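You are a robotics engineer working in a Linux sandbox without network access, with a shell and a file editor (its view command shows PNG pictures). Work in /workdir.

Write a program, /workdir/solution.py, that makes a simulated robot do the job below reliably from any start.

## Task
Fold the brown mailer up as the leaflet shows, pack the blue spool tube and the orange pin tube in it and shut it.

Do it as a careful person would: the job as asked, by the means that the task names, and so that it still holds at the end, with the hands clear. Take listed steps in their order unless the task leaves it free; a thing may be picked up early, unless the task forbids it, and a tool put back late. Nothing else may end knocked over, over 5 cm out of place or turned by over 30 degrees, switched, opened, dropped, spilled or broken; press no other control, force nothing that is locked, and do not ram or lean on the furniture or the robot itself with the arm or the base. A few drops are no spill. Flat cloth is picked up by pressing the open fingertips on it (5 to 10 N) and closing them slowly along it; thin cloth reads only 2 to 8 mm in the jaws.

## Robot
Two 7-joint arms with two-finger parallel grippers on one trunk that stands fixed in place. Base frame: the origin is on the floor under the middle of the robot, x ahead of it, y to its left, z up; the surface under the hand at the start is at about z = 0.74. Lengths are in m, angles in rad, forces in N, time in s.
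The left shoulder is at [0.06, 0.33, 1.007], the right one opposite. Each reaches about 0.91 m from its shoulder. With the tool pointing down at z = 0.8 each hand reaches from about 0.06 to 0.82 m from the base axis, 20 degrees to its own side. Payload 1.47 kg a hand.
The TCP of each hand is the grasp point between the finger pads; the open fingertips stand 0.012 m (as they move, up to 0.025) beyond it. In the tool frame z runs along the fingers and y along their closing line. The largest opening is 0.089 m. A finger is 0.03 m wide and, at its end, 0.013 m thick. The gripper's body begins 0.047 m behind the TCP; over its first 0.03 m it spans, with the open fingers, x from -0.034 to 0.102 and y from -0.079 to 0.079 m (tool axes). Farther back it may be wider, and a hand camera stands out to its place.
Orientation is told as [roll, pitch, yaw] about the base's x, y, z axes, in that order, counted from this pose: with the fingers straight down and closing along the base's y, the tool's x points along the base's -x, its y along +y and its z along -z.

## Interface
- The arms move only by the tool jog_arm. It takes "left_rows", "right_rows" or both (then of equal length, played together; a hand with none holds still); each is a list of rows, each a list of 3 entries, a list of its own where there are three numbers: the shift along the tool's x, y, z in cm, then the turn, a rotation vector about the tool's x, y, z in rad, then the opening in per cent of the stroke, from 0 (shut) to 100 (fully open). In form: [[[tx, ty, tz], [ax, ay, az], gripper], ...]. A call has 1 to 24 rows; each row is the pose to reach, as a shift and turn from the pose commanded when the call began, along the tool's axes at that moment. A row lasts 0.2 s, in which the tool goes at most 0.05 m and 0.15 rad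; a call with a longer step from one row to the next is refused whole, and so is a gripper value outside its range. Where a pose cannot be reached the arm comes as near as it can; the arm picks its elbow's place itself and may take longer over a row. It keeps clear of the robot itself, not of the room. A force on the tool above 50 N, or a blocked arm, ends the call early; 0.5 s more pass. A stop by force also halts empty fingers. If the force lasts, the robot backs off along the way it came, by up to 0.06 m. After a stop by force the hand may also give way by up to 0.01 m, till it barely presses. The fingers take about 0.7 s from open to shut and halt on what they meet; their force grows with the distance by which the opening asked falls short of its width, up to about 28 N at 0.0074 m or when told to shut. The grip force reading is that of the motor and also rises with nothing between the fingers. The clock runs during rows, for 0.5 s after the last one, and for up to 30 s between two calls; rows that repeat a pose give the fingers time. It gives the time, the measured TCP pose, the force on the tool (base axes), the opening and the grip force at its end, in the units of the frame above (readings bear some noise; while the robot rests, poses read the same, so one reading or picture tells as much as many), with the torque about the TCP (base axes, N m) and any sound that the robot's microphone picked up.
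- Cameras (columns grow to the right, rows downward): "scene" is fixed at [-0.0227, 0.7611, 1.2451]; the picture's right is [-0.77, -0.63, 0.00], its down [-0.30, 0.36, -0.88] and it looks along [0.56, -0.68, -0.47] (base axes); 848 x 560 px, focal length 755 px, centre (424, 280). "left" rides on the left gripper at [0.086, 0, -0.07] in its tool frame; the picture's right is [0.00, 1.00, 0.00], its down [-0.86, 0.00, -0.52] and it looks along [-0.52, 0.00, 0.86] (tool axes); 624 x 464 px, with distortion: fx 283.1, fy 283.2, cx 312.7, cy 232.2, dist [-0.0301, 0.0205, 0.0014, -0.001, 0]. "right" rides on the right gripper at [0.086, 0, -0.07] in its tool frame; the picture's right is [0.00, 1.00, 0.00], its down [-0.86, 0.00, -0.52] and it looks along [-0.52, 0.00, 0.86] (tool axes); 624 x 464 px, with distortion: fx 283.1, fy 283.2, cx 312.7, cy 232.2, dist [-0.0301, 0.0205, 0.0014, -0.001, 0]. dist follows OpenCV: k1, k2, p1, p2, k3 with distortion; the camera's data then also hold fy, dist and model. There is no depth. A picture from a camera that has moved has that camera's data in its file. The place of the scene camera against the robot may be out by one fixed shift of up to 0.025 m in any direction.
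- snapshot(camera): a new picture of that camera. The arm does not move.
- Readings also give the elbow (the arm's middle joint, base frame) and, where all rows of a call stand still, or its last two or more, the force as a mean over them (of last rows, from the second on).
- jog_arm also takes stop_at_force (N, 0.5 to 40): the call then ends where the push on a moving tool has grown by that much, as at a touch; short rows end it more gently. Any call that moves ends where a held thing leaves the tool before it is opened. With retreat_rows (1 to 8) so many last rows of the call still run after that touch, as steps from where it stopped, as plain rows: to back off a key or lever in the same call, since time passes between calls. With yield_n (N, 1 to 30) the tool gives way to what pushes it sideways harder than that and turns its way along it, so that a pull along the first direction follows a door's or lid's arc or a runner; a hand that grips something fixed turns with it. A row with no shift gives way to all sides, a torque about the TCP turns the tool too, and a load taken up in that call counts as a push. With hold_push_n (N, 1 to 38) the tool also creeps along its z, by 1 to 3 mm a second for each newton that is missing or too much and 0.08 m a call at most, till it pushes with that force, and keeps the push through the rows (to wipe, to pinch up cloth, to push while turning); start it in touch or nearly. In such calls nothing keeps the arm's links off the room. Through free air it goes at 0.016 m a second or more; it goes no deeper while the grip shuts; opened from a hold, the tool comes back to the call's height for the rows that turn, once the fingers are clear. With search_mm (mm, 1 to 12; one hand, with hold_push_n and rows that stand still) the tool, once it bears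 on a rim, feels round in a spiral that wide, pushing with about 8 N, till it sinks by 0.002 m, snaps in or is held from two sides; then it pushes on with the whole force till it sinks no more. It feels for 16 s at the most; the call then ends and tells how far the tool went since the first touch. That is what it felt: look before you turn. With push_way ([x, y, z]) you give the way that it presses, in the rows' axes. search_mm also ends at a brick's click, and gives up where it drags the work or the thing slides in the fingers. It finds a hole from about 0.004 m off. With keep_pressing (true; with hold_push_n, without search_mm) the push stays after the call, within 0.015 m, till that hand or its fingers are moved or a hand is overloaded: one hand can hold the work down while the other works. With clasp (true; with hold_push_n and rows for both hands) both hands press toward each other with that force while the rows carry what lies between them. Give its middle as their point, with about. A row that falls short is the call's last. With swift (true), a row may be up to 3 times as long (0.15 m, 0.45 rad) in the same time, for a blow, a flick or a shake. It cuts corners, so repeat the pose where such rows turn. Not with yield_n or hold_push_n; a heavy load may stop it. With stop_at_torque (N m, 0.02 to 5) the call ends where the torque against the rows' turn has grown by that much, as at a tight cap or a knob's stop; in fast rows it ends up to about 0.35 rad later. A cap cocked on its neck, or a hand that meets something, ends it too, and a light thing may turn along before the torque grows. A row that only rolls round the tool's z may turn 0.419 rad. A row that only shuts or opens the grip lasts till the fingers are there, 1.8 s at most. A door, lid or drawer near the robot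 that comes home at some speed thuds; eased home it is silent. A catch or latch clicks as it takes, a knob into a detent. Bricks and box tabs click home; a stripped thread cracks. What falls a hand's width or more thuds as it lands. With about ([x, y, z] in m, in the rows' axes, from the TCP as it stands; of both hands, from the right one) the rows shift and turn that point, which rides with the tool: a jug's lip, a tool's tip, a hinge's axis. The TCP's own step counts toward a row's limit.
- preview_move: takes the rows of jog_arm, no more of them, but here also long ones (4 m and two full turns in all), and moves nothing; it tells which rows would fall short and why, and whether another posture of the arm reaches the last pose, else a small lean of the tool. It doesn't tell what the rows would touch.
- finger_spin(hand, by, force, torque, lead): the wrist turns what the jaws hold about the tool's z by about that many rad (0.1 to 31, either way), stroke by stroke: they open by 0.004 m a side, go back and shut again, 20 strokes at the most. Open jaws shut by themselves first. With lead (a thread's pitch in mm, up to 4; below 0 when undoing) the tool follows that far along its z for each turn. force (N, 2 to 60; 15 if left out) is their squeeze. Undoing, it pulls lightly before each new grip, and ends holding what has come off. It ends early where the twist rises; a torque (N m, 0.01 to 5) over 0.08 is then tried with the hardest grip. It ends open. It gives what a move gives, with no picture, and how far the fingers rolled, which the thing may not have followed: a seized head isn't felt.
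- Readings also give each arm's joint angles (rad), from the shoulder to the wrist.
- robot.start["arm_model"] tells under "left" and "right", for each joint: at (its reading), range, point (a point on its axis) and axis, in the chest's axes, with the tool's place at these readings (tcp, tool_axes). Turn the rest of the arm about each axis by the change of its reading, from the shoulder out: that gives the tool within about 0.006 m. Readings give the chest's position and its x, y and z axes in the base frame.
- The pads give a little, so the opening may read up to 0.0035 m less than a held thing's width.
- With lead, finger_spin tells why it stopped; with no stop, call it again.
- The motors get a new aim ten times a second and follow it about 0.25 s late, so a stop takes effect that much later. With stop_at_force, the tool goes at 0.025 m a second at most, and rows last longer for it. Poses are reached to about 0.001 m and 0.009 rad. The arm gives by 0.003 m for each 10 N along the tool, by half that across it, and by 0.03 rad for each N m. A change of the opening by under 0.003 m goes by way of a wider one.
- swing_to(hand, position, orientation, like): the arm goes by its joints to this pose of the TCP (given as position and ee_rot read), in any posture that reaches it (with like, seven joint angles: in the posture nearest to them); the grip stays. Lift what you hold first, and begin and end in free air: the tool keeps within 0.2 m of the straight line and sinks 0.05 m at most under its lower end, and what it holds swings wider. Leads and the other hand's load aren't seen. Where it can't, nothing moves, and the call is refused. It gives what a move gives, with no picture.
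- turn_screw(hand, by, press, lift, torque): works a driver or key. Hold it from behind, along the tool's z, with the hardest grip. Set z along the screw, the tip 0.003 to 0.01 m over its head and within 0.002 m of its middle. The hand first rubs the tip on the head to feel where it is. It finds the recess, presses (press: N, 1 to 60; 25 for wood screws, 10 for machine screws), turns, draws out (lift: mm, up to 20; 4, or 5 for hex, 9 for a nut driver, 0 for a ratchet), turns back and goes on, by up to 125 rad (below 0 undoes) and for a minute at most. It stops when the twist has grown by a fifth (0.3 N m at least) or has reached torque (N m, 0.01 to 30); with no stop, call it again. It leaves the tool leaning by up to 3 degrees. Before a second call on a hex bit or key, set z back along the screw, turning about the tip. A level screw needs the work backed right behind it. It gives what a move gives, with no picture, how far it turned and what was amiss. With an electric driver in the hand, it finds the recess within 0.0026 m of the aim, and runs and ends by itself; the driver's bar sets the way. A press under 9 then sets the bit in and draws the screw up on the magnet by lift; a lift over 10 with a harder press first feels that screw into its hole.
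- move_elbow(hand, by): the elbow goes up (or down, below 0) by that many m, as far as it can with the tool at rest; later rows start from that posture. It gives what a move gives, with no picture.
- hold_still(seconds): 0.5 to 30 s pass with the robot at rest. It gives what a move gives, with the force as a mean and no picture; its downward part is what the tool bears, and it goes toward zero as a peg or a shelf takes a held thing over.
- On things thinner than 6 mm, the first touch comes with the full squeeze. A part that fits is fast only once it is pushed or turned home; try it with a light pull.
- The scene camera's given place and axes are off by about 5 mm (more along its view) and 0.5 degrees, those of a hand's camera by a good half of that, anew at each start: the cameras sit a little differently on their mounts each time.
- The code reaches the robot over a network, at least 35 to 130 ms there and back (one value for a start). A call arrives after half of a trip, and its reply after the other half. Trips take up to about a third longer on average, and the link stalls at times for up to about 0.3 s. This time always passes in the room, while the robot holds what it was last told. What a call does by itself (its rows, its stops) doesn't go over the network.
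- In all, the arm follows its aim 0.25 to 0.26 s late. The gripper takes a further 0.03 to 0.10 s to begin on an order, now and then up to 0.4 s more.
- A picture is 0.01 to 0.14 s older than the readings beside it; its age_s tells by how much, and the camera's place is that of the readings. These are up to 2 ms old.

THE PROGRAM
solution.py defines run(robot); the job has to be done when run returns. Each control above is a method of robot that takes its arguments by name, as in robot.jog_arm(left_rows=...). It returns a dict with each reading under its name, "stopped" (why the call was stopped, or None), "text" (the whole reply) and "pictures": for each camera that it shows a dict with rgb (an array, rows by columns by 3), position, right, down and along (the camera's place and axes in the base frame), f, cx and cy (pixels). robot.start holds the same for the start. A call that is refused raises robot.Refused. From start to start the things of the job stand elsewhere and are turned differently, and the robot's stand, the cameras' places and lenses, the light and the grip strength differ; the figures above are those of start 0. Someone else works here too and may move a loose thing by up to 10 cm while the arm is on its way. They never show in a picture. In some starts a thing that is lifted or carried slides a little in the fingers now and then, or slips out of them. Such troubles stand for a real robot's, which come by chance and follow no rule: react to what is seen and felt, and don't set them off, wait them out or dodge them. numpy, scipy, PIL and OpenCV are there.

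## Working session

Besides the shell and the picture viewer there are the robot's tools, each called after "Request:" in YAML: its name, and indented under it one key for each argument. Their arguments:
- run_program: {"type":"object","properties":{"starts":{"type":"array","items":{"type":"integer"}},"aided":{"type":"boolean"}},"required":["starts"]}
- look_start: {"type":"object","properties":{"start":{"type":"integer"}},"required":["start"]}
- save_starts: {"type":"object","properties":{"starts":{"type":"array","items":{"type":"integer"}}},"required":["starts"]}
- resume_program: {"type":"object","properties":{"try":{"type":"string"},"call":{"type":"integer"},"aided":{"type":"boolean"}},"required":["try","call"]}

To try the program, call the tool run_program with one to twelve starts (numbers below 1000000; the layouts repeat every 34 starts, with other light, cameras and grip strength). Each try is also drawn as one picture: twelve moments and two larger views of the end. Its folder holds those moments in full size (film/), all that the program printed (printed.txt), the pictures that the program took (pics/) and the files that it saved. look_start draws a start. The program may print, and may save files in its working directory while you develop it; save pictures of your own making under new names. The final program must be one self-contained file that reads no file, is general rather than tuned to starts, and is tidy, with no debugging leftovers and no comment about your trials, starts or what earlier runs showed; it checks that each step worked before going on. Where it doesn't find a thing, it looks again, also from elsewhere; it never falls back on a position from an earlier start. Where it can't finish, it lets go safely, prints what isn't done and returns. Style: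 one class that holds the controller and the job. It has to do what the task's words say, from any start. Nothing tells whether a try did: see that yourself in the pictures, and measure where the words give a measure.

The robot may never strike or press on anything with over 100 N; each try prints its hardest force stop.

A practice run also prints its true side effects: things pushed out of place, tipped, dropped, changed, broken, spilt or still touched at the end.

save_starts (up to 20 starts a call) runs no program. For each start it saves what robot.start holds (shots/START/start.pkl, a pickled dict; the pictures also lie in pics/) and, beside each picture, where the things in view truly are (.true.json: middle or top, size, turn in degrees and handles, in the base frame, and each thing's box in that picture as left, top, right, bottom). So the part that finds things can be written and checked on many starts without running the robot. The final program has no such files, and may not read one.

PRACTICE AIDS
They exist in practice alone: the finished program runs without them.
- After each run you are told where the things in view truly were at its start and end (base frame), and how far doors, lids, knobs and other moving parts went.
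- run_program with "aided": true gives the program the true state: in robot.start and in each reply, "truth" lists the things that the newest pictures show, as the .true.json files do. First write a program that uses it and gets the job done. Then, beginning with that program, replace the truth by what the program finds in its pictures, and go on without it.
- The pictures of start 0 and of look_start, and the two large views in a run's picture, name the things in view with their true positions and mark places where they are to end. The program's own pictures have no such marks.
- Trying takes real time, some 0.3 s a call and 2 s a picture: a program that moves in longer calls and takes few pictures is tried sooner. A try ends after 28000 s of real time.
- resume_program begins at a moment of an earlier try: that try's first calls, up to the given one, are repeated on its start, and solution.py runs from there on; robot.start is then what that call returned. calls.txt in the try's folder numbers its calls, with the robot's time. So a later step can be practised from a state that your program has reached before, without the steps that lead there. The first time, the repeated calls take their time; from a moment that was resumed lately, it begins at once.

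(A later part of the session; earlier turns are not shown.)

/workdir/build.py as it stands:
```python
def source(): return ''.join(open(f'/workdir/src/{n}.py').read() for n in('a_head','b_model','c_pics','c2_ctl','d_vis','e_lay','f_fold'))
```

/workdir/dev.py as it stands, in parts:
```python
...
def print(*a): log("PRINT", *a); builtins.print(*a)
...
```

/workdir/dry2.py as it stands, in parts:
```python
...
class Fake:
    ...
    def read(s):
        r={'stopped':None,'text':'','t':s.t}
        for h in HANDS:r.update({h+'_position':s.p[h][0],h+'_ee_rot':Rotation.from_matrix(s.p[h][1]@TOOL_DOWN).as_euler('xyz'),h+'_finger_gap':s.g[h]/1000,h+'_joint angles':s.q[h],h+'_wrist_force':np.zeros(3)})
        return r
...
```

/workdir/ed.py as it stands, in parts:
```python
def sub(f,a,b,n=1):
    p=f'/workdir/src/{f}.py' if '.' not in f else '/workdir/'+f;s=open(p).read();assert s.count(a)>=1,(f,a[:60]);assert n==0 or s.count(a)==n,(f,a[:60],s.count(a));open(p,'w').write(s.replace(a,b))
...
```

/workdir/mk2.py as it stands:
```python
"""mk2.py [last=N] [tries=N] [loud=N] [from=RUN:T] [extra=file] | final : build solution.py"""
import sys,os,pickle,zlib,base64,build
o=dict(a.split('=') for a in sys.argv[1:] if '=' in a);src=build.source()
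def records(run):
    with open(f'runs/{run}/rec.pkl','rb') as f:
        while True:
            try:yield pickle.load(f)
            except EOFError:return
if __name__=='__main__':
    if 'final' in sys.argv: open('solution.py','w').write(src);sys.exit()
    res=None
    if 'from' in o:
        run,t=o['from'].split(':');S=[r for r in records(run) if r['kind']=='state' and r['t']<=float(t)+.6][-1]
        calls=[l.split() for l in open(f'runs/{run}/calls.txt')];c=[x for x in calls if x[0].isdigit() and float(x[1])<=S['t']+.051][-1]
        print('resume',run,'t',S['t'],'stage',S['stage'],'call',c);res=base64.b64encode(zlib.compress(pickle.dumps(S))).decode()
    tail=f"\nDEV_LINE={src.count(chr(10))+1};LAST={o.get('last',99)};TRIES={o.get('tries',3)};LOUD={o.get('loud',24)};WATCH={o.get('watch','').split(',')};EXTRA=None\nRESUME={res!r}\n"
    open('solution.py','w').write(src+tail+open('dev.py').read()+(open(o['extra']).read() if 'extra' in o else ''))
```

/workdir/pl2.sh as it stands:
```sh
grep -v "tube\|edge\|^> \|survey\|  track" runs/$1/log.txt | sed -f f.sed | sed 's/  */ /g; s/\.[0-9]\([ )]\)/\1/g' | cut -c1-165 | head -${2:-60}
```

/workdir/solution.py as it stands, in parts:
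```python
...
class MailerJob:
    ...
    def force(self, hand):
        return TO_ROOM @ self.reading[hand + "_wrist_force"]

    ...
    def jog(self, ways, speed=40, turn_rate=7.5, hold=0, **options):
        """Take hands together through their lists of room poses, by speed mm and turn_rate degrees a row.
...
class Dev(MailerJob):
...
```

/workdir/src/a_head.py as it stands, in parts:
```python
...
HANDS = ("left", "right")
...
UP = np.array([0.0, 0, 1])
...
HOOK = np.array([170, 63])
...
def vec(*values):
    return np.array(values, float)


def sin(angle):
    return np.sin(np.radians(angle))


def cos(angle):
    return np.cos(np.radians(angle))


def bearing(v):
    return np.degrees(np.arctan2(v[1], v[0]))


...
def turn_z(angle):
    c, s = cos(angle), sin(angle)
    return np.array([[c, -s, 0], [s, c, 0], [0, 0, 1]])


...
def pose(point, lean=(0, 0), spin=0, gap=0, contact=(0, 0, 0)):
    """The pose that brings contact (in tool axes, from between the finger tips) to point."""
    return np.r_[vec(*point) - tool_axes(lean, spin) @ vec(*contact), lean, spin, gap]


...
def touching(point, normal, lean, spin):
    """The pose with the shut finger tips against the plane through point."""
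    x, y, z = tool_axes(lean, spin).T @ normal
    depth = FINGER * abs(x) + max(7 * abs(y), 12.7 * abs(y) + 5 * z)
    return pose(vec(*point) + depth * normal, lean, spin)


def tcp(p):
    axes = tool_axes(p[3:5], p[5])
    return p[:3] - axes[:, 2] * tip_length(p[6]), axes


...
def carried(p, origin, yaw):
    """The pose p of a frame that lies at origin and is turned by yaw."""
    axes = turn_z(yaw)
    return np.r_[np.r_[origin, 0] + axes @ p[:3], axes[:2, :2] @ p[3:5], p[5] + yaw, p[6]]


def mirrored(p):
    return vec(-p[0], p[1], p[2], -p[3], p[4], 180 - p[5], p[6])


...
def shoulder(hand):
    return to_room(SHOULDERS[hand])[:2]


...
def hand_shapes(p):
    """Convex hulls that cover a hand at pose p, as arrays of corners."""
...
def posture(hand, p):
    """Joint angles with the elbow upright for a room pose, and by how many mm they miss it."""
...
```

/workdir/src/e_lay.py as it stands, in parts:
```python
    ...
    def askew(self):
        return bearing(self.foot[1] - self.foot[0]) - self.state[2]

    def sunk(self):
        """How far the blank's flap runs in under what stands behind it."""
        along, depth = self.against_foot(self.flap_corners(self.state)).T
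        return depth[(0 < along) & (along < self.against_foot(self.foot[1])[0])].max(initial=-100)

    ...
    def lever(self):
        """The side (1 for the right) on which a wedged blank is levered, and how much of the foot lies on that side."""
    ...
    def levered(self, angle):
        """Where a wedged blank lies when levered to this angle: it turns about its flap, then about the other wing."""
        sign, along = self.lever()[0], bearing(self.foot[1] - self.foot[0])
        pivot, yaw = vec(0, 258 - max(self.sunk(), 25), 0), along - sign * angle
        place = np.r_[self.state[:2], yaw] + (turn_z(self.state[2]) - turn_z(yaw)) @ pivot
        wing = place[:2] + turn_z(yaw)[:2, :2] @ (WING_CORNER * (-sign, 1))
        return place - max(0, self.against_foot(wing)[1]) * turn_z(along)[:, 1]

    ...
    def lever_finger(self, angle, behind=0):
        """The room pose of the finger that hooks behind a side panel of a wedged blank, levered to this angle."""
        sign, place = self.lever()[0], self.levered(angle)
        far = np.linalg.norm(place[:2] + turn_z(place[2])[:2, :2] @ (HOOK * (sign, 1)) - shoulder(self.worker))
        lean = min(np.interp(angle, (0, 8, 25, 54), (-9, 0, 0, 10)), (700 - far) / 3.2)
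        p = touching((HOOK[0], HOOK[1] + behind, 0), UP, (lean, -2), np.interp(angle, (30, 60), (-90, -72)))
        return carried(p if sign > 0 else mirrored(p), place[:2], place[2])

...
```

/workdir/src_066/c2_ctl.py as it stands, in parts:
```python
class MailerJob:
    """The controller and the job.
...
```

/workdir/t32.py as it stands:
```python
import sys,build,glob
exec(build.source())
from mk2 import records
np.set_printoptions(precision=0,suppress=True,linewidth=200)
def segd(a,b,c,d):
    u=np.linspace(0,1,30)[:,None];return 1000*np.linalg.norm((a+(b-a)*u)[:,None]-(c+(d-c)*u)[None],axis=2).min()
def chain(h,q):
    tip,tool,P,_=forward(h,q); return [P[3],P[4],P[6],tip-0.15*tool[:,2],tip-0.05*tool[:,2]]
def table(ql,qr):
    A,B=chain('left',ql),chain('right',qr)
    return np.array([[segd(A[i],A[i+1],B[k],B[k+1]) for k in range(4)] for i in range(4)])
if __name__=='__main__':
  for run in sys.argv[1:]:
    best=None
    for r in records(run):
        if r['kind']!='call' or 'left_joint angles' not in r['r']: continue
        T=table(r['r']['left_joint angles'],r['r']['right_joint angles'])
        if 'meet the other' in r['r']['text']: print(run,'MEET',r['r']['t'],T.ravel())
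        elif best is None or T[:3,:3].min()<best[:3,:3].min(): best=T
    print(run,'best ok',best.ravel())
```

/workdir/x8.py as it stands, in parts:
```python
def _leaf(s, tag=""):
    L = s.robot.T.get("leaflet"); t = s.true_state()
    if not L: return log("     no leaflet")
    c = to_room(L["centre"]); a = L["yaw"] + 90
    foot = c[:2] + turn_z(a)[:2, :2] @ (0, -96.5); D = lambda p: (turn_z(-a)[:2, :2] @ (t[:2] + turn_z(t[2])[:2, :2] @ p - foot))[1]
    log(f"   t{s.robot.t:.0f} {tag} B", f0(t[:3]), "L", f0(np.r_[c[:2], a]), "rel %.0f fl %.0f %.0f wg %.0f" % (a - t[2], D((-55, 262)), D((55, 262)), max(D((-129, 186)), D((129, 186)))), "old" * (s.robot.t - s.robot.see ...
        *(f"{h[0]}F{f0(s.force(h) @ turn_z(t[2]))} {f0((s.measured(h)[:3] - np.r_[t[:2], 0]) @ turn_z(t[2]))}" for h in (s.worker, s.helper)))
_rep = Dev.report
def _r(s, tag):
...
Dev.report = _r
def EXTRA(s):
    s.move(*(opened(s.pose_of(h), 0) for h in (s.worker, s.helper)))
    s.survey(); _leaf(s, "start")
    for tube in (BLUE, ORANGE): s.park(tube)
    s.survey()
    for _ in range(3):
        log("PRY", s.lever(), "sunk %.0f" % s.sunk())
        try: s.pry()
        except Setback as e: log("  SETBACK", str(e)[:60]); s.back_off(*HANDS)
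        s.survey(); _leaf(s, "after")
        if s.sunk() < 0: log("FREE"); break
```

```bash
cd /workdir; cat > t35.py <<'E'
import sys,build,geo
exec(build.source())
from mk2 import records
from t32 import table
np.set_printoptions(precision=2,suppress=True,linewidth=200)
n=vec(0,cos(35),-sin(35))
for run,t in (('063_start0',83),('063_start14',61),('063_start22',78),('063_start56',90)):
    d=[r for r in records(run) if r['kind']=='state' and r['d'].get('foot') is not None and r['t']<t+30]
    print(run,[round(r['t']) for r in d]);d=d[-1]['d']
    j=MailerJob.__new__(MailerJob); j.__dict__.update(d); sign,extent=j.lever(); j.side=HANDS[sign<0];print(run,j.state[:3],j.sunk(),j.askew(),j.lever())
    stop = pose((-max(45, extent - 190), 0, 24), (34, -12), 105)
    fa=bearing(j.foot[1] - j.foot[0])
    stop = carried(stop if sign > 0 else mirrored(stop), j.foot[int(sign > 0)], fa)
    qp,ep=posture(j.helper,stop)
    for spin in (-90,90):
      out=[]
      for a in (0,10,20,30,40,50,58):
        place=j.levered(a)
        far = np.linalg.norm(place[:2] + turn_z(place[2])[:2, :2] @ (HOOK * (sign, 1)) - shoulder(j.worker))
        lean = min(np.interp(a, (0, 8, 25, 54), (-9, 0, 0, 10)), (700 - far) / 3.2)
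        p = touching((HOOK[0], HOOK[1], 0), UP, (lean, -2), spin)
        f=carried(p if sign > 0 else mirrored(p), place[:2], place[2])
        q,e=posture(j.side,f); hh=geo.hh((*tcp(f),0),(*tcp(stop),0))[0]
        A=table(*((q,qp) if sign>0 else (qp,q)))[:3,:3].min()
        pts=np.vstack(hand_shapes(f)); b=-(((pts-np.r_[j.foot[0],0])@turn_z(fa))@n).max()
        out.append('%.1f/e%.0f h%d A%d b%d|'%(q[6],e,hh,A,b))
      print('  ',spin,*out)
E
python3 t35.py
```

```text
063_start0 [21, 44, 44, 63]
063_start0 [-123.19  454.92  -11.65] 43.27377871352365 7.553050707092545 (1, np.float64(249.2437382743594))
   -90 -2.6/e0 h41 A183 b118| -2.6/e0 h67 A197 b139| -2.8/e0 h120 A240 b163| -3.0/e0 h176 A287 b194| -3.0/e0 h220 A331 b220| -3.1/e2 h253 A376 b238| -3.1/e35 h271 A411 b248|
   90 0.5/e0 h8 A183 b102| 0.5/e0 h30 A197 b125| 0.3/e0 h58 A240 b152| 0.2/e0 h98 A287 b189| 0.1/e0 h135 A331 b220| 0.1/e0 h168 A376 b238| -0.0/e0 h189 A411 b248|
063_start14 [16, 41]
063_start14 [ 28.89 491.67   2.12] 21.74048941551788 1.1106410038435803 (1, np.float64(279.9256701755626))
   -90 -2.4/e0 h52 A187 b130| -2.4/e0 h80 A197 b151| -2.6/e0 h125 A233 b167| -2.8/e0 h178 A271 b194| -2.8/e0 h224 A308 b220| -2.9/e0 h260 A347 b238| -3.0/e0 h280 A380 b248|
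   90 0.8/e0 h21 A187 b114| 0.7/e0 h38 A197 b137| 0.5/e0 h62 A233 b156| 0.4/e0 h97 A271 b189| 0.3/e0 h137 A308 b220| 0.2/e0 h173 A347 b238| 0.1/e0 h195 A380 b248|
063_start22 [17, 40, 40, 58]
063_start22 [-183.2   483.44  -29.44] 42.678867819113165 19.956504806025194 (1, np.float64(207.76145427087167))
   -90 -2.8/e0 h47 A173 b127| -2.7/e0 h72 A189 b148| -3.0/e0 h116 A227 b165| -3.1/e9 h167 A273 b194| -3.1/e28 h208 A319 b220| -3.1/e53 h239 A365 b238| -3.1/e99 h256 A400 b248|
   90 0.4/e0 h16 A173 b112| 0.4/e0 h29 A189 b134| 0.2/e0 h55 A227 b154| 0.0/e0 h96 A273 b189| -0.0/e0 h131 A319 b220| -0.1/e0 h164 A365 b238| -0.3/e0 h184 A400 b248|
063_start56 [21, 44, 44, 64]
063_start56 [-178.44  482.99  -28.78] 42.05723428243693 18.89848818996495 (1, np.float64(211.14069545988752))
   -90 -2.8/e0 h47 A175 b127| -2.7/e0 h72 A190 b148| -3.0/e0 h116 A229 b165| -3.1/e10 h169 A275 b194| -3.1/e29 h210 A321 b220| -3.1/e55 h241 A367 b238| -3.1/e102 h258 A402 b248|
   90 0.4/e0 h17 A175 b111| 0.4/e0 h29 A190 b134| 0.2/e0 h56 A229 b154| 0.0/e0 h96 A275 b189| -0.1/e0 h131 A321 b220| -0.1/e0 h164 A367 b238| -0.3/e0 h184 A402 b248|
```

```bash
cd /workdir; cat > e10.py <<'E'
from ed import *
sub('e_lay','np.interp(angle, (30, 60), (-90, -72))','np.interp(angle, (0, 10), (105, 90))')
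E
cat ed.py; PYTHONPATH=. python3 e10.py
python3 - <<'E'
s=open('/workdir/x8.py').read()
a=s.index('_rep = Dev.report'); b=s.index('def EXTRA')
s=s[:a]+'''def _j(s, *a, **k):
    f = sys._getframe(1)
    try: MailerJob.jog(s, *a, **k)
    finally:
        if f.f_code.co_name == "draw_out":
            p = np.linalg.norm(s.force(s.worker)[:2]); dt = s.robot.t - getattr(s, "tl", 0)
            if dt > (6 if p < 25 else 20) or abs(p - getattr(s, "pp", 0)) > 9:
                s.tl = s.robot.t; s.robot.snapshot(camera="scene"); _leaf(s, "a%.0f d%.0f" % (f.f_locals["angle"], f.f_locals["depth"]))
            s.pp = p
Dev.jog = _j
'''+s[b:]
open('/workdir/x8.py','w').write(s)
E
python3 mk2.py last=1 extra=x8.py loud=46; python3 -c "import ast;ast.parse(open('/workdir/solution.py').read())"; grep -n "105, 90" src/*
```

```text
def sub(f,a,b,n=1):
    p=f'/workdir/src/{f}.py' if '.' not in f else '/workdir/'+f;s=open(p).read();assert s.count(a)>=1,(f,a[:60]);assert n==0 or s.count(a)==n,(f,a[:60],s.count(a));open(p,'w').write(s.replace(a,b))
def between(f,a,b,new):
    p=f'/workdir/src/{f}.py';s=open(p).read();i=s.index(a);k=s.index(b,i+1);open(p,'w').write(s[:i]+new+s[k:])
src/e_lay.py:159:        p = touching((HOOK[0], HOOK[1] + behind, 0), UP, (lean, -2), np.interp(angle, (0, 10), (105, 90)))
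```

Request:
run_program:
  starts: [0,14,22]
  aided: true

```text
start 0: the program ran to its end; ended at 276 s after 162 calls; force stops 2, the hardest at 50 N; side effects: none; picture: runs/067_start0/film.png
truly, at the start (base frame, m): brown mailer middle [0.44, 0.126, 0.742], turned -102.0 degrees; blue spool tube middle [0.382, 0.394, 0.753], turned 134.0 degrees; brown mailer inside top [0.444, 0.125, 0.743], turned -102.0 degrees; orange pin tube middle [0.481, -0.125, 0.753], turned 177.0 degrees; brown mailer left inner wall middle [0.478, 0.305, 0.742], turned to 0.1 degrees (shut 90.0, open 0.0); brown mailer left wall top middle [0.471, 0.273, 0.742], turned to -0.2 degrees (shut 90.0, open 0.0); brown mailer right inner wall middle [0.403, -0.053, 0.742], turned to 0.1 degrees (shut 90.0, open 0.0); brown mailer left outer wall middle [0.464, 0.241, 0.742], turned to -0.4 degrees (shut 90.0, open 0.0); brown mailer right wall top middle [0.409, -0.022, 0.742], turned to 0.1 degrees (shut 90.0, open 0.0); brown mailer right back ear middle [0.496, 0.004, 0.742], turned to 0.8 degrees (shut 90.0, open 0.0); brown mailer right outer wall middle [0.416, 0.01, 0.741], turned to 0.4 degrees (shut 90.0, open 0.0); brown mailer left front ear middle [0.384, 0.247, 0.742], turned to -0.0 degrees (shut 90.0, open 0.0); brown mailer left back ear middle [0.54, 0.215, 0.742], turned to -0.0 degrees (shut 90.0, open 0.0); brown mailer right lid wing middle [0.577, -0.004, 0.742], turned to 0.5 degrees (shut 90.0, open 0.0); brown mailer right front ear middle [0.34, 0.037, 0.742], turned to 0.6 degrees (shut 90.0, open 0.0); brown mailer back wall middle [0.52, 0.109, 0.742], turned to -0.0 degrees (shut 90.0, open 0.0)
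truly, at the end (base frame, m): brown mailer middle [0.462, 0.12, 0.742], turned -91.0 degrees; blue spool tube middle [0.432, 0.475, 0.753], turned -180.0 degrees; brown mailer inside top [0.466, 0.119, 0.743], turned -91.0 degrees; orange pin tube middle [0.48, -0.345, 0.753], turned -180.0 degrees; brown mailer right wall top middle [0.459, -0.031, 0.742], turned to -0.1 degrees (shut 90.0, open 0.0); brown mailer left wall top middle [0.465, 0.27, 0.742], turned to -0.1 degrees (shut 90.0, open 0.0); brown mailer right outer wall middle [0.459, 0.002, 0.742], turned to 0.1 degrees (shut 90.0, open 0.0); brown mailer left inner wall middle [0.465, 0.302, 0.742], turned to 0.2 degrees (shut 90.0, open 0.0); brown mailer right inner wall middle [0.458, -0.063, 0.742], turned to 0.2 degrees (shut 90.0, open 0.0); brown mailer left outer wall middle [0.464, 0.237, 0.742], turned to 0.1 degrees (shut 90.0, open 0.0); brown mailer right back ear middle [0.539, 0.01, 0.742], turned to 0.6 degrees (shut 90.0, open 0.0); brown mailer left back ear middle [0.544, 0.225, 0.742], turned to 0.1 degrees (shut 90.0, open 0.0); brown mailer left front ear middle [0.384, 0.229, 0.742], turned to 0.2 degrees (shut 90.0, open 0.0); brown mailer right front ear middle [0.38, 0.014, 0.742], turned to 0.5 degrees (shut 90.0, open 0.0); brown mailer right lid wing middle [0.62, 0.018, 0.743], turned to 0.8 degrees (shut 90.0, open 0.0); brown mailer left lid wing middle [0.624, 0.215, 0.743], turned to -0.0 degrees (shut 90.0, open 0.0)
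truly, parts that move: brown mailer left inner wall turns from 90 (shut) to 0 (open) degrees: 0.1 at the start, 0.1 to 0.3 on the way, 0.2 at the end; brown mailer left wall top turns from 90 (shut) to 0 (open) degrees: -0.2 at the start, -0.3 to 0.1 on the way, -0.1 at the end; brown mailer right inner wall turns from 90 (shut) to 0 (open) degrees: 0.1 at the start, 0 to 0.4 on the way, 0.2 at the end; brown mailer left outer wall turns from 90 (shut) to 0 (open) degrees: -0.4 at the start, -0.6 to 0.2 on the way, 0.1 at the end; brown mailer right wall top turns from 90 (shut) to 0 (open) degrees: 0.1 at the start, -0.4 to 0.5 on the way, -0.1 at the end; brown mailer right back ear turns from 90 (shut) to 0 (open) degrees: 0.8 at the start, 0.6 to 1 on the way, 0.6 at the end; brown mailer right outer wall turns from 90 (shut) to 0 (open) degrees: 0.4 at the start, -0.2 to 0.8 on the way, 0.1 at the end; brown mailer left front ear turns from 90 (shut) to 0 (open) degrees: -0 at the start, -0 to 0.3 on the way, 0.2 at the end

start 14: the program ran to its end; ended at 416 s after 276 calls; force stops 0; side effects: none; picture: runs/067_start14/film.png
truly, at the start (base frame, m): brown mailer middle [0.492, -0.027, 0.742], turned -88.0 degrees; blue spool tube middle [0.482, 0.264, 0.753], turned 66.0 degrees; brown mailer inside top [0.496, -0.027, 0.744], turned -88.0 degrees; orange pin tube middle [0.416, -0.441, 0.753], turned 117.0 degrees; brown mailer left inner wall middle [0.485, 0.155, 0.742], turned to 0.1 degrees (shut 90.0, open 0.0); brown mailer left wall top middle [0.487, 0.123, 0.742], turned to 0.1 degrees (shut 90.0, open 0.0); brown mailer left front ear middle [0.409, 0.077, 0.742], turned to 1.2 degrees (shut 90.0, open 0.0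); brown mailer left outer wall middle [0.488, 0.09, 0.742], turned to 0.8 degrees (shut 90.0, open 0.0); brown mailer left back ear middle [0.568, 0.083, 0.742], turned to 0.6 degrees (shut 90.0, open 0.0); brown mailer front wall middle [0.412, -0.031, 0.742], turned to -0.0 degrees (shut 90.0, open 0.0); brown mailer left lid wing middle [0.649, 0.077, 0.742], turned to 0.6 degrees (shut 90.0, open 0.0); brown mailer back wall middle [0.574, -0.024, 0.742], turned to -0.0 degrees (shut 90.0, open 0.0); brown mailer right front ear middle [0.417, -0.138, 0.743], turned to -0.0 degrees (shut 90.0, open 0.0); brown mailer right inner wall middle [0.5, -0.21, 0.744], turned to -0.0 degrees (shut 90.0, open 0.0); brown mailer right wall top middle [0.498, -0.178, 0.743], turned to -0.1 degrees (shut 90.0, open 0.0); brown mailer right outer wall middle [0.497, -0.145, 0.743], turned to -0.4 degrees (shut 90.0, open 0.0)
truly, at the end (base frame, m): brown mailer middle [0.372, 0.216, 0.745], turned -127.0 degrees; blue spool tube middle [0.478, 0.425, 0.753], turned 180.0 degrees; brown mailer inside top [0.376, 0.213, 0.746], turned -127.0 degrees; orange pin tube middle [0.416, -0.441, 0.753], turned 117.0 degrees; brown mailer left back ear middle [0.5, 0.255, 0.744], turned to 0.9 degrees (shut 90.0, open 0.0); brown mailer right lid wing middle [0.442, 0.041, 0.754], turned to 0.1 degrees (shut 90.0, open 0.0); brown mailer left outer wall middle [0.443, 0.31, 0.742], turned to 1.0 degrees (shut 90.0, open 0.0); brown mailer left wall top middle [0.463, 0.337, 0.742], turned to 0.9 degrees (shut 90.0, open 0.0); brown mailer left inner wall middle [0.482, 0.362, 0.742], turned to 0.9 degrees (shut 90.0, open 0.0); brown mailer left lid wing middle [0.56, 0.199, 0.748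], turned to -0.5 degrees (shut 90.0, open 0.0); brown mailer back wall middle [0.438, 0.167, 0.747], turned to 3.9 degrees (shut 90.0, open 0.0); brown mailer tuck flap middle [0.562, 0.075, 0.755], turned to 1.1 degrees (shut 90.0, open 0.0); brown mailer left front ear middle [0.373, 0.349, 0.742], turned to 1.3 degrees (shut 90.0, open 0.0); brown mailer lid middle [0.501, 0.12, 0.751], turned to -1.4 degrees (shut 90.0, open 0.0); brown mailer right back ear middle [0.372, 0.082, 0.75], turned to 0.1 degrees (shut 90.0, open 0.0); brown mailer front wall middle [0.308, 0.264, 0.745], turned to -0.1 degrees (shut 90.0, open 0.0)
truly, parts that move: brown mailer left inner wall turns from 90 (shut) to 0 (open) degrees: 0.1 at the start, 0 to 0.9 on the way, 0.9 at the end; brown mailer left wall top turns from 90 (shut) to 0 (open) degrees: 0.1 at the start, 0.1 to 0.9 on the way, 0.9 at the end; brown mailer left front ear turns from 90 (shut) to 0 (open) degrees: 1.2 at the start, 1 to 1.3 on the way, 1.3 at the end; brown mailer left outer wall turns from 90 (shut) to 0 (open) degrees: 0.8 at the start, 0.5 to 1 on the way, 1 at the end; brown mailer left back ear turns from 90 (shut) to 0 (open) degrees: 0.6 at the start, 0.5 to 0.9 on the way, 0.9 at the end; brown mailer front wall turns from 90 (shut) to 0 (open) degrees: -0 at the start, -0.1 to 0.1 on the way, -0.1 at the end; brown mailer left lid wing turns from 90 (shut) to 0 (open) degrees: 0.6 at the start, -2 to 0.7 on the way, -0.5 at the end; brown mailer back wall turns from 90 (shut) to 0 (open) degrees: -0 at the start, -0.1 to 18.3 on the way, 3.9 at the end
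CRASH 3, in run
    EXTRA(job) if EXTRA else job.run()
    ~~~~~^^^^^
  File "solution.py", line 1904, in EXTRA
    s.survey(); _leaf(s, "after")
    ~~~~~~~~^^
  File "solution.py", line 886, in survey
    raise Unfinished("no flat blank is to be seen")
<run_path>.Unfinished: no flat blank is to be seen

start 22: the program ran to its end; ended at 313 s after 200 calls; force stops 2, the hardest at 50 N; side effects: none; picture: runs/067_start22/film.png
truly, at the start (base frame, m): brown mailer middle [0.474, 0.183, 0.742], turned -119.0 degrees; blue spool tube middle [0.413, 0.409, 0.753], turned -59.0 degrees; brown mailer inside top [0.477, 0.181, 0.744], turned -119.0 degrees; orange pin tube middle [0.483, -0.335, 0.753], turned -20.0 degrees; brown mailer right back ear middle [0.491, 0.051, 0.742], turned to 0.9 degrees (shut 90.0, open 0.0); brown mailer right lid wing middle [0.566, 0.019, 0.742], turned to 0.6 degrees (shut 90.0, open 0.0); brown mailer right inner wall middle [0.385, 0.023, 0.742], turned to 0.1 degrees (shut 90.0, open 0.0); brown mailer right wall top middle [0.4, 0.051, 0.742], turned to 0.1 degrees (shut 90.0, open 0.0); brown mailer right outer wall middle [0.416, 0.08, 0.742], turned to 0.7 degrees (shut 90.0, open 0.0); brown mailer back wall middle [0.545, 0.144, 0.742], turned to -0.0 degrees (shut 90.0, open 0.0); brown mailer lid middle [0.614, 0.105, 0.743], turned to 0.2 degrees (shut 90.0, open 0.0); brown mailer right front ear middle [0.352, 0.128, 0.742], turned to 0.8 degrees (shut 90.0, open 0.0); brown mailer tuck flap middle [0.68, 0.069, 0.744], turned to 1.7 degrees (shut 90.0, open 0.0); brown mailer front wall middle [0.403, 0.222, 0.742], turned to -0.0 degrees (shut 90.0, open 0.0); leaflet middle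 [0.782, 0.045, 0.873], turned -101.0 degrees; brown mailer left front ear middle [0.456, 0.316, 0.743], turned to -0.0 degrees (shut 90.0, open 0.0)
truly, at the end (base frame, m): brown mailer middle [0.493, 0.313, 0.743], turned -126.0 degrees; blue spool tube middle [0.47, 0.509, 0.753], turned 23.0 degrees; brown mailer inside top [0.496, 0.31, 0.744], turned -126.0 degrees; orange pin tube middle [0.48, -0.346, 0.753], turned 0.0 degrees; brown mailer back wall middle [0.558, 0.264, 0.743], turned to -0.1 degrees (shut 90.0, open 0.0); brown mailer right outer wall middle [0.423, 0.218, 0.741], turned to 0.8 degrees (shut 90.0, open 0.0); brown mailer right back ear middle [0.493, 0.179, 0.742], turned to 1.0 degrees (shut 90.0, open 0.0); brown mailer front wall middle [0.428, 0.361, 0.743], turned to 0.0 degrees (shut 90.0, open 0.0); brown mailer right wall top middle [0.403, 0.191, 0.742], turned to 0.1 degrees (shut 90.0, open 0.0); brown mailer right front ear middle [0.365, 0.273, 0.742], turned to 0.9 degrees (shut 90.0, open 0.0); brown mailer lid middle [0.622, 0.217, 0.743], turned to 0.1 degrees (shut 90.0, open 0.0); brown mailer left back ear middle [0.621, 0.352, 0.744], turned to 0.0 degrees (shut 90.0, open 0.0); brown mailer right lid wing middle [0.564, 0.138, 0.742], turned to 1.0 degrees (shut 90.0, open 0.0); brown mailer left outer wall middle [0.563, 0.408, 0.744], turned to -0.6 degrees (shut 90.0, open 0.0); brown mailer right inner wall middle [0.384, 0.166, 0.742], turned to 0.0 degrees (shut 90.0, open 0.0); brown mailer left front ear middle [0.493, 0.446, 0.744], turned to 0.0 degrees (shut 90.0, open 0.0)
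truly, parts that move: brown mailer right back ear turns from 90 (shut) to 0 (open) degrees: 0.9 at the start, 0.7 to 1.2 on the way, 1 at the end; brown mailer right lid wing turns from 90 (shut) to 0 (open) degrees: 0.6 at the start, 0.6 to 1.2 on the way, 1 at the end; brown mailer right inner wall turns from 90 (shut) to 0 (open) degrees: 0.1 at the start, -0.1 to 0.7 on the way, 0 at the end; brown mailer right wall top turns from 90 (shut) to 0 (open) degrees: 0.1 at the start, -0.4 to 0.8 on the way, 0.1 at the end; brown mailer right outer wall turns from 90 (shut) to 0 (open) degrees: 0.7 at the start, -0.1 to 1.2 on the way, 0.8 at the end; brown mailer back wall turns from 90 (shut) to 0 (open) degrees: -0 at the start, -0.3 to 0.5 on the way, -0.1 at the end; brown mailer lid turns from 90 (shut) to 0 (open) degrees: 0.2 at the start, -0.2 to 1 on the way, 0.1 at the end; brown mailer right front ear turns from 90 (shut) to 0 (open) degrees: 0.8 at the start, 0.4 to 1.1 on the way, 0.9 at the end
```

```bash
cd /workdir; for s in 0 14 22; do echo "## $s"; sh pl2.sh 067_start$s 45; done
```

```text
## 0
 no leaflet
PRY (1, np.float64(250.82567600599867)) sunk 46
 102 pry:1045 lF(-2 -1 5) g0 rF(-0 -0 1) g0 row 4 (left hand): 50 N 
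 SETBACK row 4 (left hand): the force on the tool passed i
 t129 after B (-94 463 -4) L (-33 767 -4) rel 0 fl 51 51 wg -25 old lF(-1 0 0) (-151 6 220) rF(-1 -1 -0) (148 27 220)
PRY (1, np.float64(253.0245178897066)) sunk 56
 t149 a39 d7 B (-109 456 -8) L (-36 766 -2) rel 6 fl 50 39 wg -17 lF(3 5 14) (87 -58 4) rF(-1 -4 4) (190 233 25)
 t156 a40 d6 B (-113 456 -9) L (-37 767 -2) rel 7 fl 50 36 wg -17 lF(3 3 11) (84 -62 4) rF(-2 -2 3) (190 237 24)
 t163 a42 d7 B (-117 455 -9) L (-39 766 -2) rel 7 fl 50 36 wg -17 lF(4 4 14) (82 -65 4) rF(-2 -3 3) (194 238 24)
 t170 a44 d9 B (-122 455 -9) L (-43 766 -2) rel 7 fl 50 36 wg -17 lF(3 3 16) (82 -69 4) rF(-1 -3 2) (199 239 24)
 t177 a46 d8 B (-129 452 -9) L (-51 765 -1) rel 8 fl 49 34 wg -16 lF(4 0 22) (81 -72 4) rF(0 -3 3) (206 243 24)
 t183 a48 d6 B (-136 452 -10) L (-58 764 -1) rel 9 fl 51 33 wg -13 lF(5 2 15) (82 -75 4) rF(-2 -7 5) (208 248 24)
 t190 a50 d8 B (-140 453 -10) L (-62 766 -2) rel 8 fl 48 33 wg -17 lF(3 4 11) (80 -78 4) rF(-2 -4 4) (213 248 24)
 t196 a51 d8 B (-144 453 -10) L (-65 766 -2) rel 8 fl 48 33 wg -17 lF(3 4 10) (78 -82 4) rF(-1 -4 4) (216 248 24)
 t204 a53 d9 B (-149 454 -10) L (-70 766 -2) rel 8 fl 49 34 wg -16 lF(5 4 16) (77 -86 4) rF(0 -6 6) (222 248 24)
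 t231 after B (-126 459 -3) L (-70 766 -2) rel 1 fl 51 49 wg -24 old lF(1 -0 1) (-145 14 220) rF(0 -1 -0) (154 30 220)
PRY (1, np.float64(252.01681608453327)) sunk 46
 250 draw_out:1065 lF(-3 -6 12) g0 rF(0 -0 0) g0 row 5 (left hand): 50 N 
 t250 a38 d11 B (-132 458 -4) L (-76 767 -1) rel 3 fl 51 45 wg -21 lF(-3 -6 12) (66 -64 4) rF(1 -0 0) (197 218 25)
 SETBACK row 5 (left hand): the force on the tool passed i
 t275 after B (-120 462 -1) L (-76 767 -1) rel 0 fl 53 53 wg -23 old lF(-0 0 0) (-150 15 220) rF(-1 0 -0) (149 20 220)
== end t=275 real=578
## 14
 no leaflet
PRY (1, np.float64(274.88576477408327)) sunk 22
 t78 a1 d11 B (30 494 3) L (71 829 3) rel 0 fl 26 26 wg -50 lF(3 6 10) (171 65 1) rF(-1 -1 1) (193 230 24)
 t85 a4 d17 B (26 493 2) L (70 827 3) rel 1 fl 28 26 wg -47 lF(10 12 13) (171 66 2) rF(-1 -8 2) (192 234 24)
 t91 a5 d19 B (20 494 1) L (69 829 3) rel 2 fl 28 24 wg -45 lF(10 14 14) (171 64 2) rF(-4 -10 4) (194 237 24)
 t97 a7 d21 B (14 496 0) L (69 830 2) rel 2 fl 28 25 wg -45 lF(11 17 14) (172 63 1) rF(-6 -14 6) (196 239 24)
 t104 a9 d20 B (5 497 -2) L (69 831 1) rel 3 fl 28 22 wg -44 lF(9 18 13) (172 64 1) rF(-6 -16 5) (197 244 24)
 t110 a11 d22 B (-2 498 -3) L (69 832 1) rel 4 fl 29 21 wg -42 lF(10 21 15) (173 62 1) rF(-7 -17 6) (199 247 24)
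 t116 a13 d21 B (-9 499 -5) L (69 833 1) rel 6 fl 30 19 wg -38 lF(10 22 15) (172 63 1) rF(-6 -18 6) (198 254 24)
 t123 a14 d20 B (-18 500 -7) L (69 834 0) rel 7 fl 29 16 wg -37 lF(9 20 14) (174 64 1) rF(-6 -17 6) (198 260 24)
 t129 a16 d20 B (-25 500 -8) L (69 835 0) rel 8 fl 29 13 wg -36 lF(9 21 15) (174 63 1) rF(-5 -17 7) (201 265 24)
 t136 a18 d21 B (-32 502 -10) L (69 835 0) rel 10 fl 31 12 wg -31 lF(8 21 15) (173 64 1) rF(-5 -18 7) (199 271 24)
 t142 a20 d19 B (-40 502 -11) L (69 836 0) rel 11 fl 30 9 wg -30 lF(8 19 15) (174 62 1) rF(-5 -16 6) (202 276 24)
 t148 a22 d19 B (-47 503 -13) L (69 836 0) rel 13 fl 31 6 wg -26 lF(8 21 14) (173 63 1) rF(-3 -16 5) (199 284 24)
 t155 a23 d19 B (-55 502 -15) L (68 835 0) rel 15 fl 31 2 wg -23 lF(5 22 15) (173 65 1) rF(-1 -18 7) (196 293 24)
 t164 a26 d20 B (-66 502 -17) L (68 834 0) rel 17 fl 31 -1 wg -20 lF(3 22 16) (174 62 1) rF(1 -17 6) (197 304 24)
 t171 a28 d18 B (-74 499 -19) L (67 832 1) rel 20 fl 31 -7 wg -15 lF(2 20 14) (174 63 1) rF(2 -14 6) (193 316 24)
 t177 a30 d18 B (-81 495 -20) L (65 829 2) rel 22 fl 31 -10 wg -11 lF(1 19 14) (175 62 1) rF(2 -12 5) (192 325 24)
 t183 a32 d17 B (-87 493 -22) L (65 828 3) rel 25 fl 31 -16 wg -7 lF(1 17 15) (174 63 1) rF(3 -12 6) (186 336 24)
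 t190 a33 d16 B (-95 491 -24) L (64 825 4) rel 28 fl 32 -20 wg -1 lF(1 15 16) (175 63 1) rF(1 -9 6) (180 347 24)
 t196 a35 d16 B (-101 489 -25) L (63 824 4) rel 29 fl 30 -24 wg -1 lF(1 15 14) (175 62 1) rF(3 -8 7) (179 355 24)
 t202 a37 d15 B (-107 487 -27) L (61 822 5) rel 32 fl 29 -30 wg 4 lF(1 15 16) (174 64 1) rF(3 -7 7) (170 364 24)
 t209 a39 d16 B (-112 486 -27) L (60 821 5) rel 32 fl 29 -29 wg 4 lF(3 20 12) (175 61 1) rF(3 -10 10) (173 367 24)
 t215 a41 d19 B (-116 486 -28) L (59 820 5) rel 33 fl 29 -31 wg 5 lF(4 23 14) (175 62 2) rF(1 -17 13) (170 371 24)
 t236 a46 d21 B (-134 487 -32) L (59 822 4) rel 36 fl 20 -45 wg 2 lF(2 31 14) (174 62 2) rF(2 -25 10) (161 393 24)
 t252 a51 d20 B (-138 494 -34) L (58 825 6) rel 40 fl 24 -47 wg 13 lF(-0 20 18) (169 42 2) rF(1 -7 4) (159 405 26)
 t282 after B (-160 479 -35) L (58 825 6) rel 41 fl 9 -63 wg 0 old lF(0 -0 -0) (-91 -62 220) rF(-1 -1 -0) (155 109 220)
PRY (1, np.float64(285.31110901044883)) sunk 15
 t297 a40 d10 B (-154 481 -34) L (44 822 6) rel 40 fl 14 -57 wg 3 lF(1 7 12) (175 64 1) rF(-0 -1 0) (132 393 25)
 t304 a43 d13 B (-159 479 -34) L (42 819 6) rel 40 fl 15 -55 wg 5 lF(2 13 14) (175 61 2) rF(3 -8 4) (135 396 24)
 t310 a45 d14 B (-163 480 -35) L (41 820 6) rel 41 fl 14 -59 wg 5 lF(2 16 15) (174 60 2) rF(2 -11 4) (131 401 24)
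 t316 a47 d14 B (-165 482 -36) L (40 819 6) rel 42 fl 14 -59 wg 7 lF(2 16 14) (173 54 2) rF(2 -6 3) (128 403 25)
 t323 a48 d14 B (-168 483 -36) L (39 819 6) rel 42 fl 15 -58 wg 9 lF(3 16 15) (173 48 2) rF(3 -8 5) (131 404 24)
 t329 a50 d13 B (-171 484 -37) L (39 818 6) rel 43 fl 15 -60 wg 10 lF(1 16 15) (172 44 2) rF(4 -6 6) (127 407 24)
 t336 a53 d11 B (-210 375 -35) L (37 827 6) rel 41 fl -93 -166 wg -102 lF(3 8 15) (138 135 2) rF(-0 1 -1) (111 515 23)
 t342 a57 d11 B (-210 375 -35) L (37 827 6) rel 41 fl -93 -166 wg -102 lF(5 8 15) (130 119 2) rF(0 -0 1) (110 514 24)
Traceback (most recent call last):
 File "solution.py", line 1873, in run
 EXTRA(job) if EXTRA else job.run()
 ~~~~~^^^^^
 File "solution.py", line 1904, in EXTRA
 raise Unfinished("no flat blank is to be seen")
<run_path>.Unfinished: no flat blank is to be seen

## 22
 t16 start B (-183 482 -30) L (-45 782 -11) rel 19 fl 41 5 wg -6 old lF(-0 -1 -0) (-75 -45 220) rF(-0 -0 0) (185 104 220)
PRY (1, np.float64(211.49013573857923)) sunk 46
 95 pry:1045 lF(1 0 1) g0 rF(0 0 -1) g0 row 8 (left hand): 50 N 
 SETBACK row 8 (left hand): the force on the tool passed i
 t122 after B (-118 487 -12) L (-49 785 -12) rel 0 fl 53 53 wg -23 old lF(-0 -0 -0) (-148 -31 220) rF(0 -1 -0) (145 31 220)
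PRY (1, np.float64(202.99457972215595)) sunk 48
 t140 a38 d10 B (-258 497 -43) L (-55 782 -11) rel 32 fl 29 -29 wg 4 lF(2 8 11) (184 62 1) rF(2 -2 5) (139 344 25)
 t147 a40 d11 B (-265 499 -45) L (-56 783 -11) rel 34 fl 26 -36 wg 4 lF(2 11 14) (185 64 1) rF(0 -3 3) (135 352 24)
 t153 a42 d11 B (-274 502 -46) L (-58 784 -11) rel 35 fl 25 -38 wg 5 lF(3 11 14) (189 63 1) rF(1 -2 2) (137 358 24)
 t161 a44 d10 B (-282 502 -46) L (-63 785 -11) rel 35 fl 23 -40 wg 3 lF(2 7 14) (191 61 1) rF(2 -1 2) (142 365 24)
 t167 a46 d10 B (-291 502 -47) L (-69 784 -11) rel 36 fl 22 -43 wg 4 lF(3 8 14) (192 61 2) rF(2 -3 2) (142 373 24)
 t174 a48 d9 B (-300 502 -48) L (-75 785 -10) rel 38 fl 19 -49 wg 5 lF(3 9 12) (193 63 2) rF(2 -2 0) (141 382 24)
 t180 a50 d9 B (-308 502 -48) L (-81 785 -10) rel 38 fl 19 -49 wg 4 lF(4 7 15) (194 60 2) rF(1 -2 1) (147 389 24)
 t187 a54 d7 B (-319 504 -49) L (-89 787 -10) rel 39 fl 16 -53 wg 4 lF(2 6 14) (193 58 4) rF(3 -2 2) (149 399 24)
 t193 a56 d6 B (-325 505 -49) L (-93 787 -10) rel 39 fl 17 -53 wg 4 lF(2 6 12) (192 52 4) rF(1 -1 1) (153 402 24)
 t225 after B (-281 501 -39) L (-93 787 -10) rel 29 fl 38 -15 wg 7 old lF(0 0 0) (8 7 220) rF(-1 -0 1) (241 196 220)
PRY (1, np.float64(234.3127635964944)) sunk 27
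 t240 a33 d9 B (-279 501 -38) L (-89 798 -7) rel 31 fl 31 -25 wg 4 lF(3 6 13) (171 63 1) rF(0 -0 -0) (171 345 24)
 t247 a37 d11 B (-290 498 -39) L (-93 793 -8) rel 31 fl 30 -27 wg 3 lF(4 9 15) (171 62 1) rF(0 -3 2) (172 357 24)
 t254 a38 d10 B (-297 498 -41) L (-95 793 -8) rel 33 fl 26 -34 wg 3 lF(4 9 15) (171 64 1) rF(1 -2 1) (164 368 24)
 t260 a41 d10 B (-309 498 -42) L (-99 792 -8) rel 34 fl 24 -37 wg 2 lF(3 11 12) (173 63 2) rF(1 -4 2) (166 378 25)
 t267 a43 d11 B (-316 499 -43) L (-102 793 -7) rel 36 fl 23 -42 wg 5 lF(3 11 14) (175 62 2) rF(1 -2 1) (166 385 23)
 t273 a46 d9 B (-330 499 -44) L (-112 792 -7) rel 37 fl 21 -45 wg 5 lF(2 10 12) (180 63 2) rF(1 -3 3) (168 397 24)
 t280 a48 d10 B (-339 499 -45) L (-117 793 -7) rel 38 fl 18 -50 wg 4 lF(3 10 14) (181 62 2) rF(2 -4 3) (168 408 24)
 t286 a50 d10 B (-351 497 -45) L (-127 792 -6) rel 39 fl 18 -51 wg 5 lF(2 8 15) (183 62 2) rF(4 -0 4) (175 417 24)
 288 draw_out:1065 lF(2 1 2) g0 rF(0 -2 -1) g0 row 5 (left hand): 50 N 
 SETBACK row 5 (left hand): the force on the tool passed i
 t312 after B (-313 493 -36) L (-127 792 -6) rel 30 fl 34 -21 wg 5 old lF(1 -0 -1) (35 25 220) rF(-1 -0 0) (277 201 220)
== end t=312 real=664
```

View /workdir/runs/067_start14/film.png

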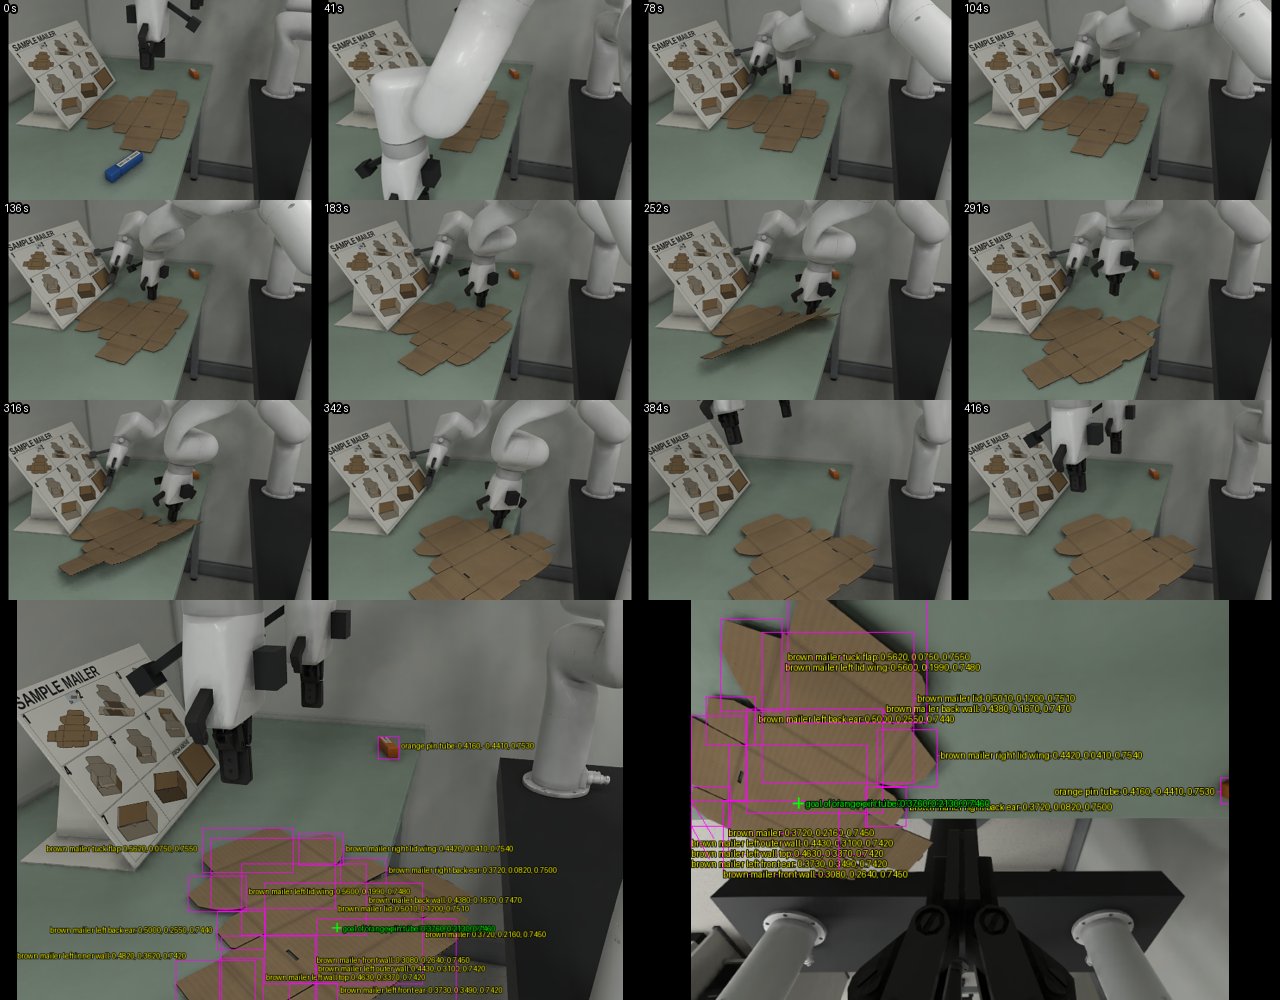

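```bash
cd /workdir; ls runs/067_start14/pics | sed -n 30,60p | tr '\n' ' '; grep -n "def draw_out" -A34 src_066/e_lay.py
```

```text
038_scene.png 042_left.json 042_left.png 043_right.json 043_right.png 044_scene.json 044_scene.png 049_left.json 049_left.png 050_scene.json 050_scene.png 055_scene.json 055_scene.png 061_scene.json 061_scene.png 067_scene.json 067_scene.png 073_scene.json 073_scene.png 079_scene.json 079_scene.png 085_scene.json 085_scene.png 091_scene.json 091_scene.png 097_scene.json 097_scene.png 102_scene.json 102_scene.png 107_scene.json 107_scene.png 169:    def draw_out(self, hook):
170-        """Pull steadily on a hooked blank, until it comes along freely or the finger loses its edge."""
171-        slack = 0
172-        for _ in range(150):
173-            self.track([self.view(self.worker), self.view("scene")])
174-            x, y = self.in_mailer(self.measured(self.worker))[:2]
175-            held, felt = self.force(self.helper), self.force(self.worker)
176-            pull = np.linalg.norm(held[:2])
177-            step = np.interp(np.linalg.norm(felt[:2]), (10, 18, 29, 35), (10, 5, 4, -3))
178-            slack = slack + step if pull < 3 else 0
179-            if slack > 55 or x < -210 or y < 52:
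180-                return
181-            goal = moved(self.pose_of(self.worker), np.clip(hook[0] - 5 - x, 0, 14), -step, np.clip(0.45 * (felt[2] - 14), -3, 3))
182-            self.move(np.r_[goal[:3], hook[3:]], raised(self.pose_of(self.helper), 0.45 * (held[2] - 0.7 * pull)),
183-                      speed=5, hold=5)
184-
185-    def drag(self):
186-        """Slide the flat blank one stroke toward home, under a finger of each hand."""
187-        start = self.state[:3].copy()
188-        goal = self.next_stroke(start)
189-        goal += np.clip(0.2 * (goal - start), (-12, -12, -5), (12, 12, 5))
190-        spots = [(x * k, y) for x, y in ((120, 0), (180, 0), (50, 0), (55, -80), (108, -76), (55, 80), (108, 78),
191-                                         (45, 160), (100, 165)) for k in (-1, 1)]
192-
193-        def ends(spot):
194-            return np.array([place[:2] + turn_z(place[2])[:2, :2] @ spot for place in (start, goal)])
195-
196-        def merit(pair):
197-            left, right = map(ends, pair)
198-            far = max(np.linalg.norm(way - shoulder(hand), axis=1).max() for hand, way in zip(HANDS, (left, right)))
199-            near = min(left[:, 1].min(), right[:, 1].min())
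200-            return (min((right - left)[:, 0].min(), 235) - 4 * max(0, max(self.edge + 30, 380) - near)
201-                    - max(0, far - 660) - 0.1 * abs(ends(np.mean(pair, 0) - (0, 20)) - (start[:2], goal[:2])).max()
202-                    - 0.05 * np.linalg.norm(np.subtract(*pair)))
203-
```

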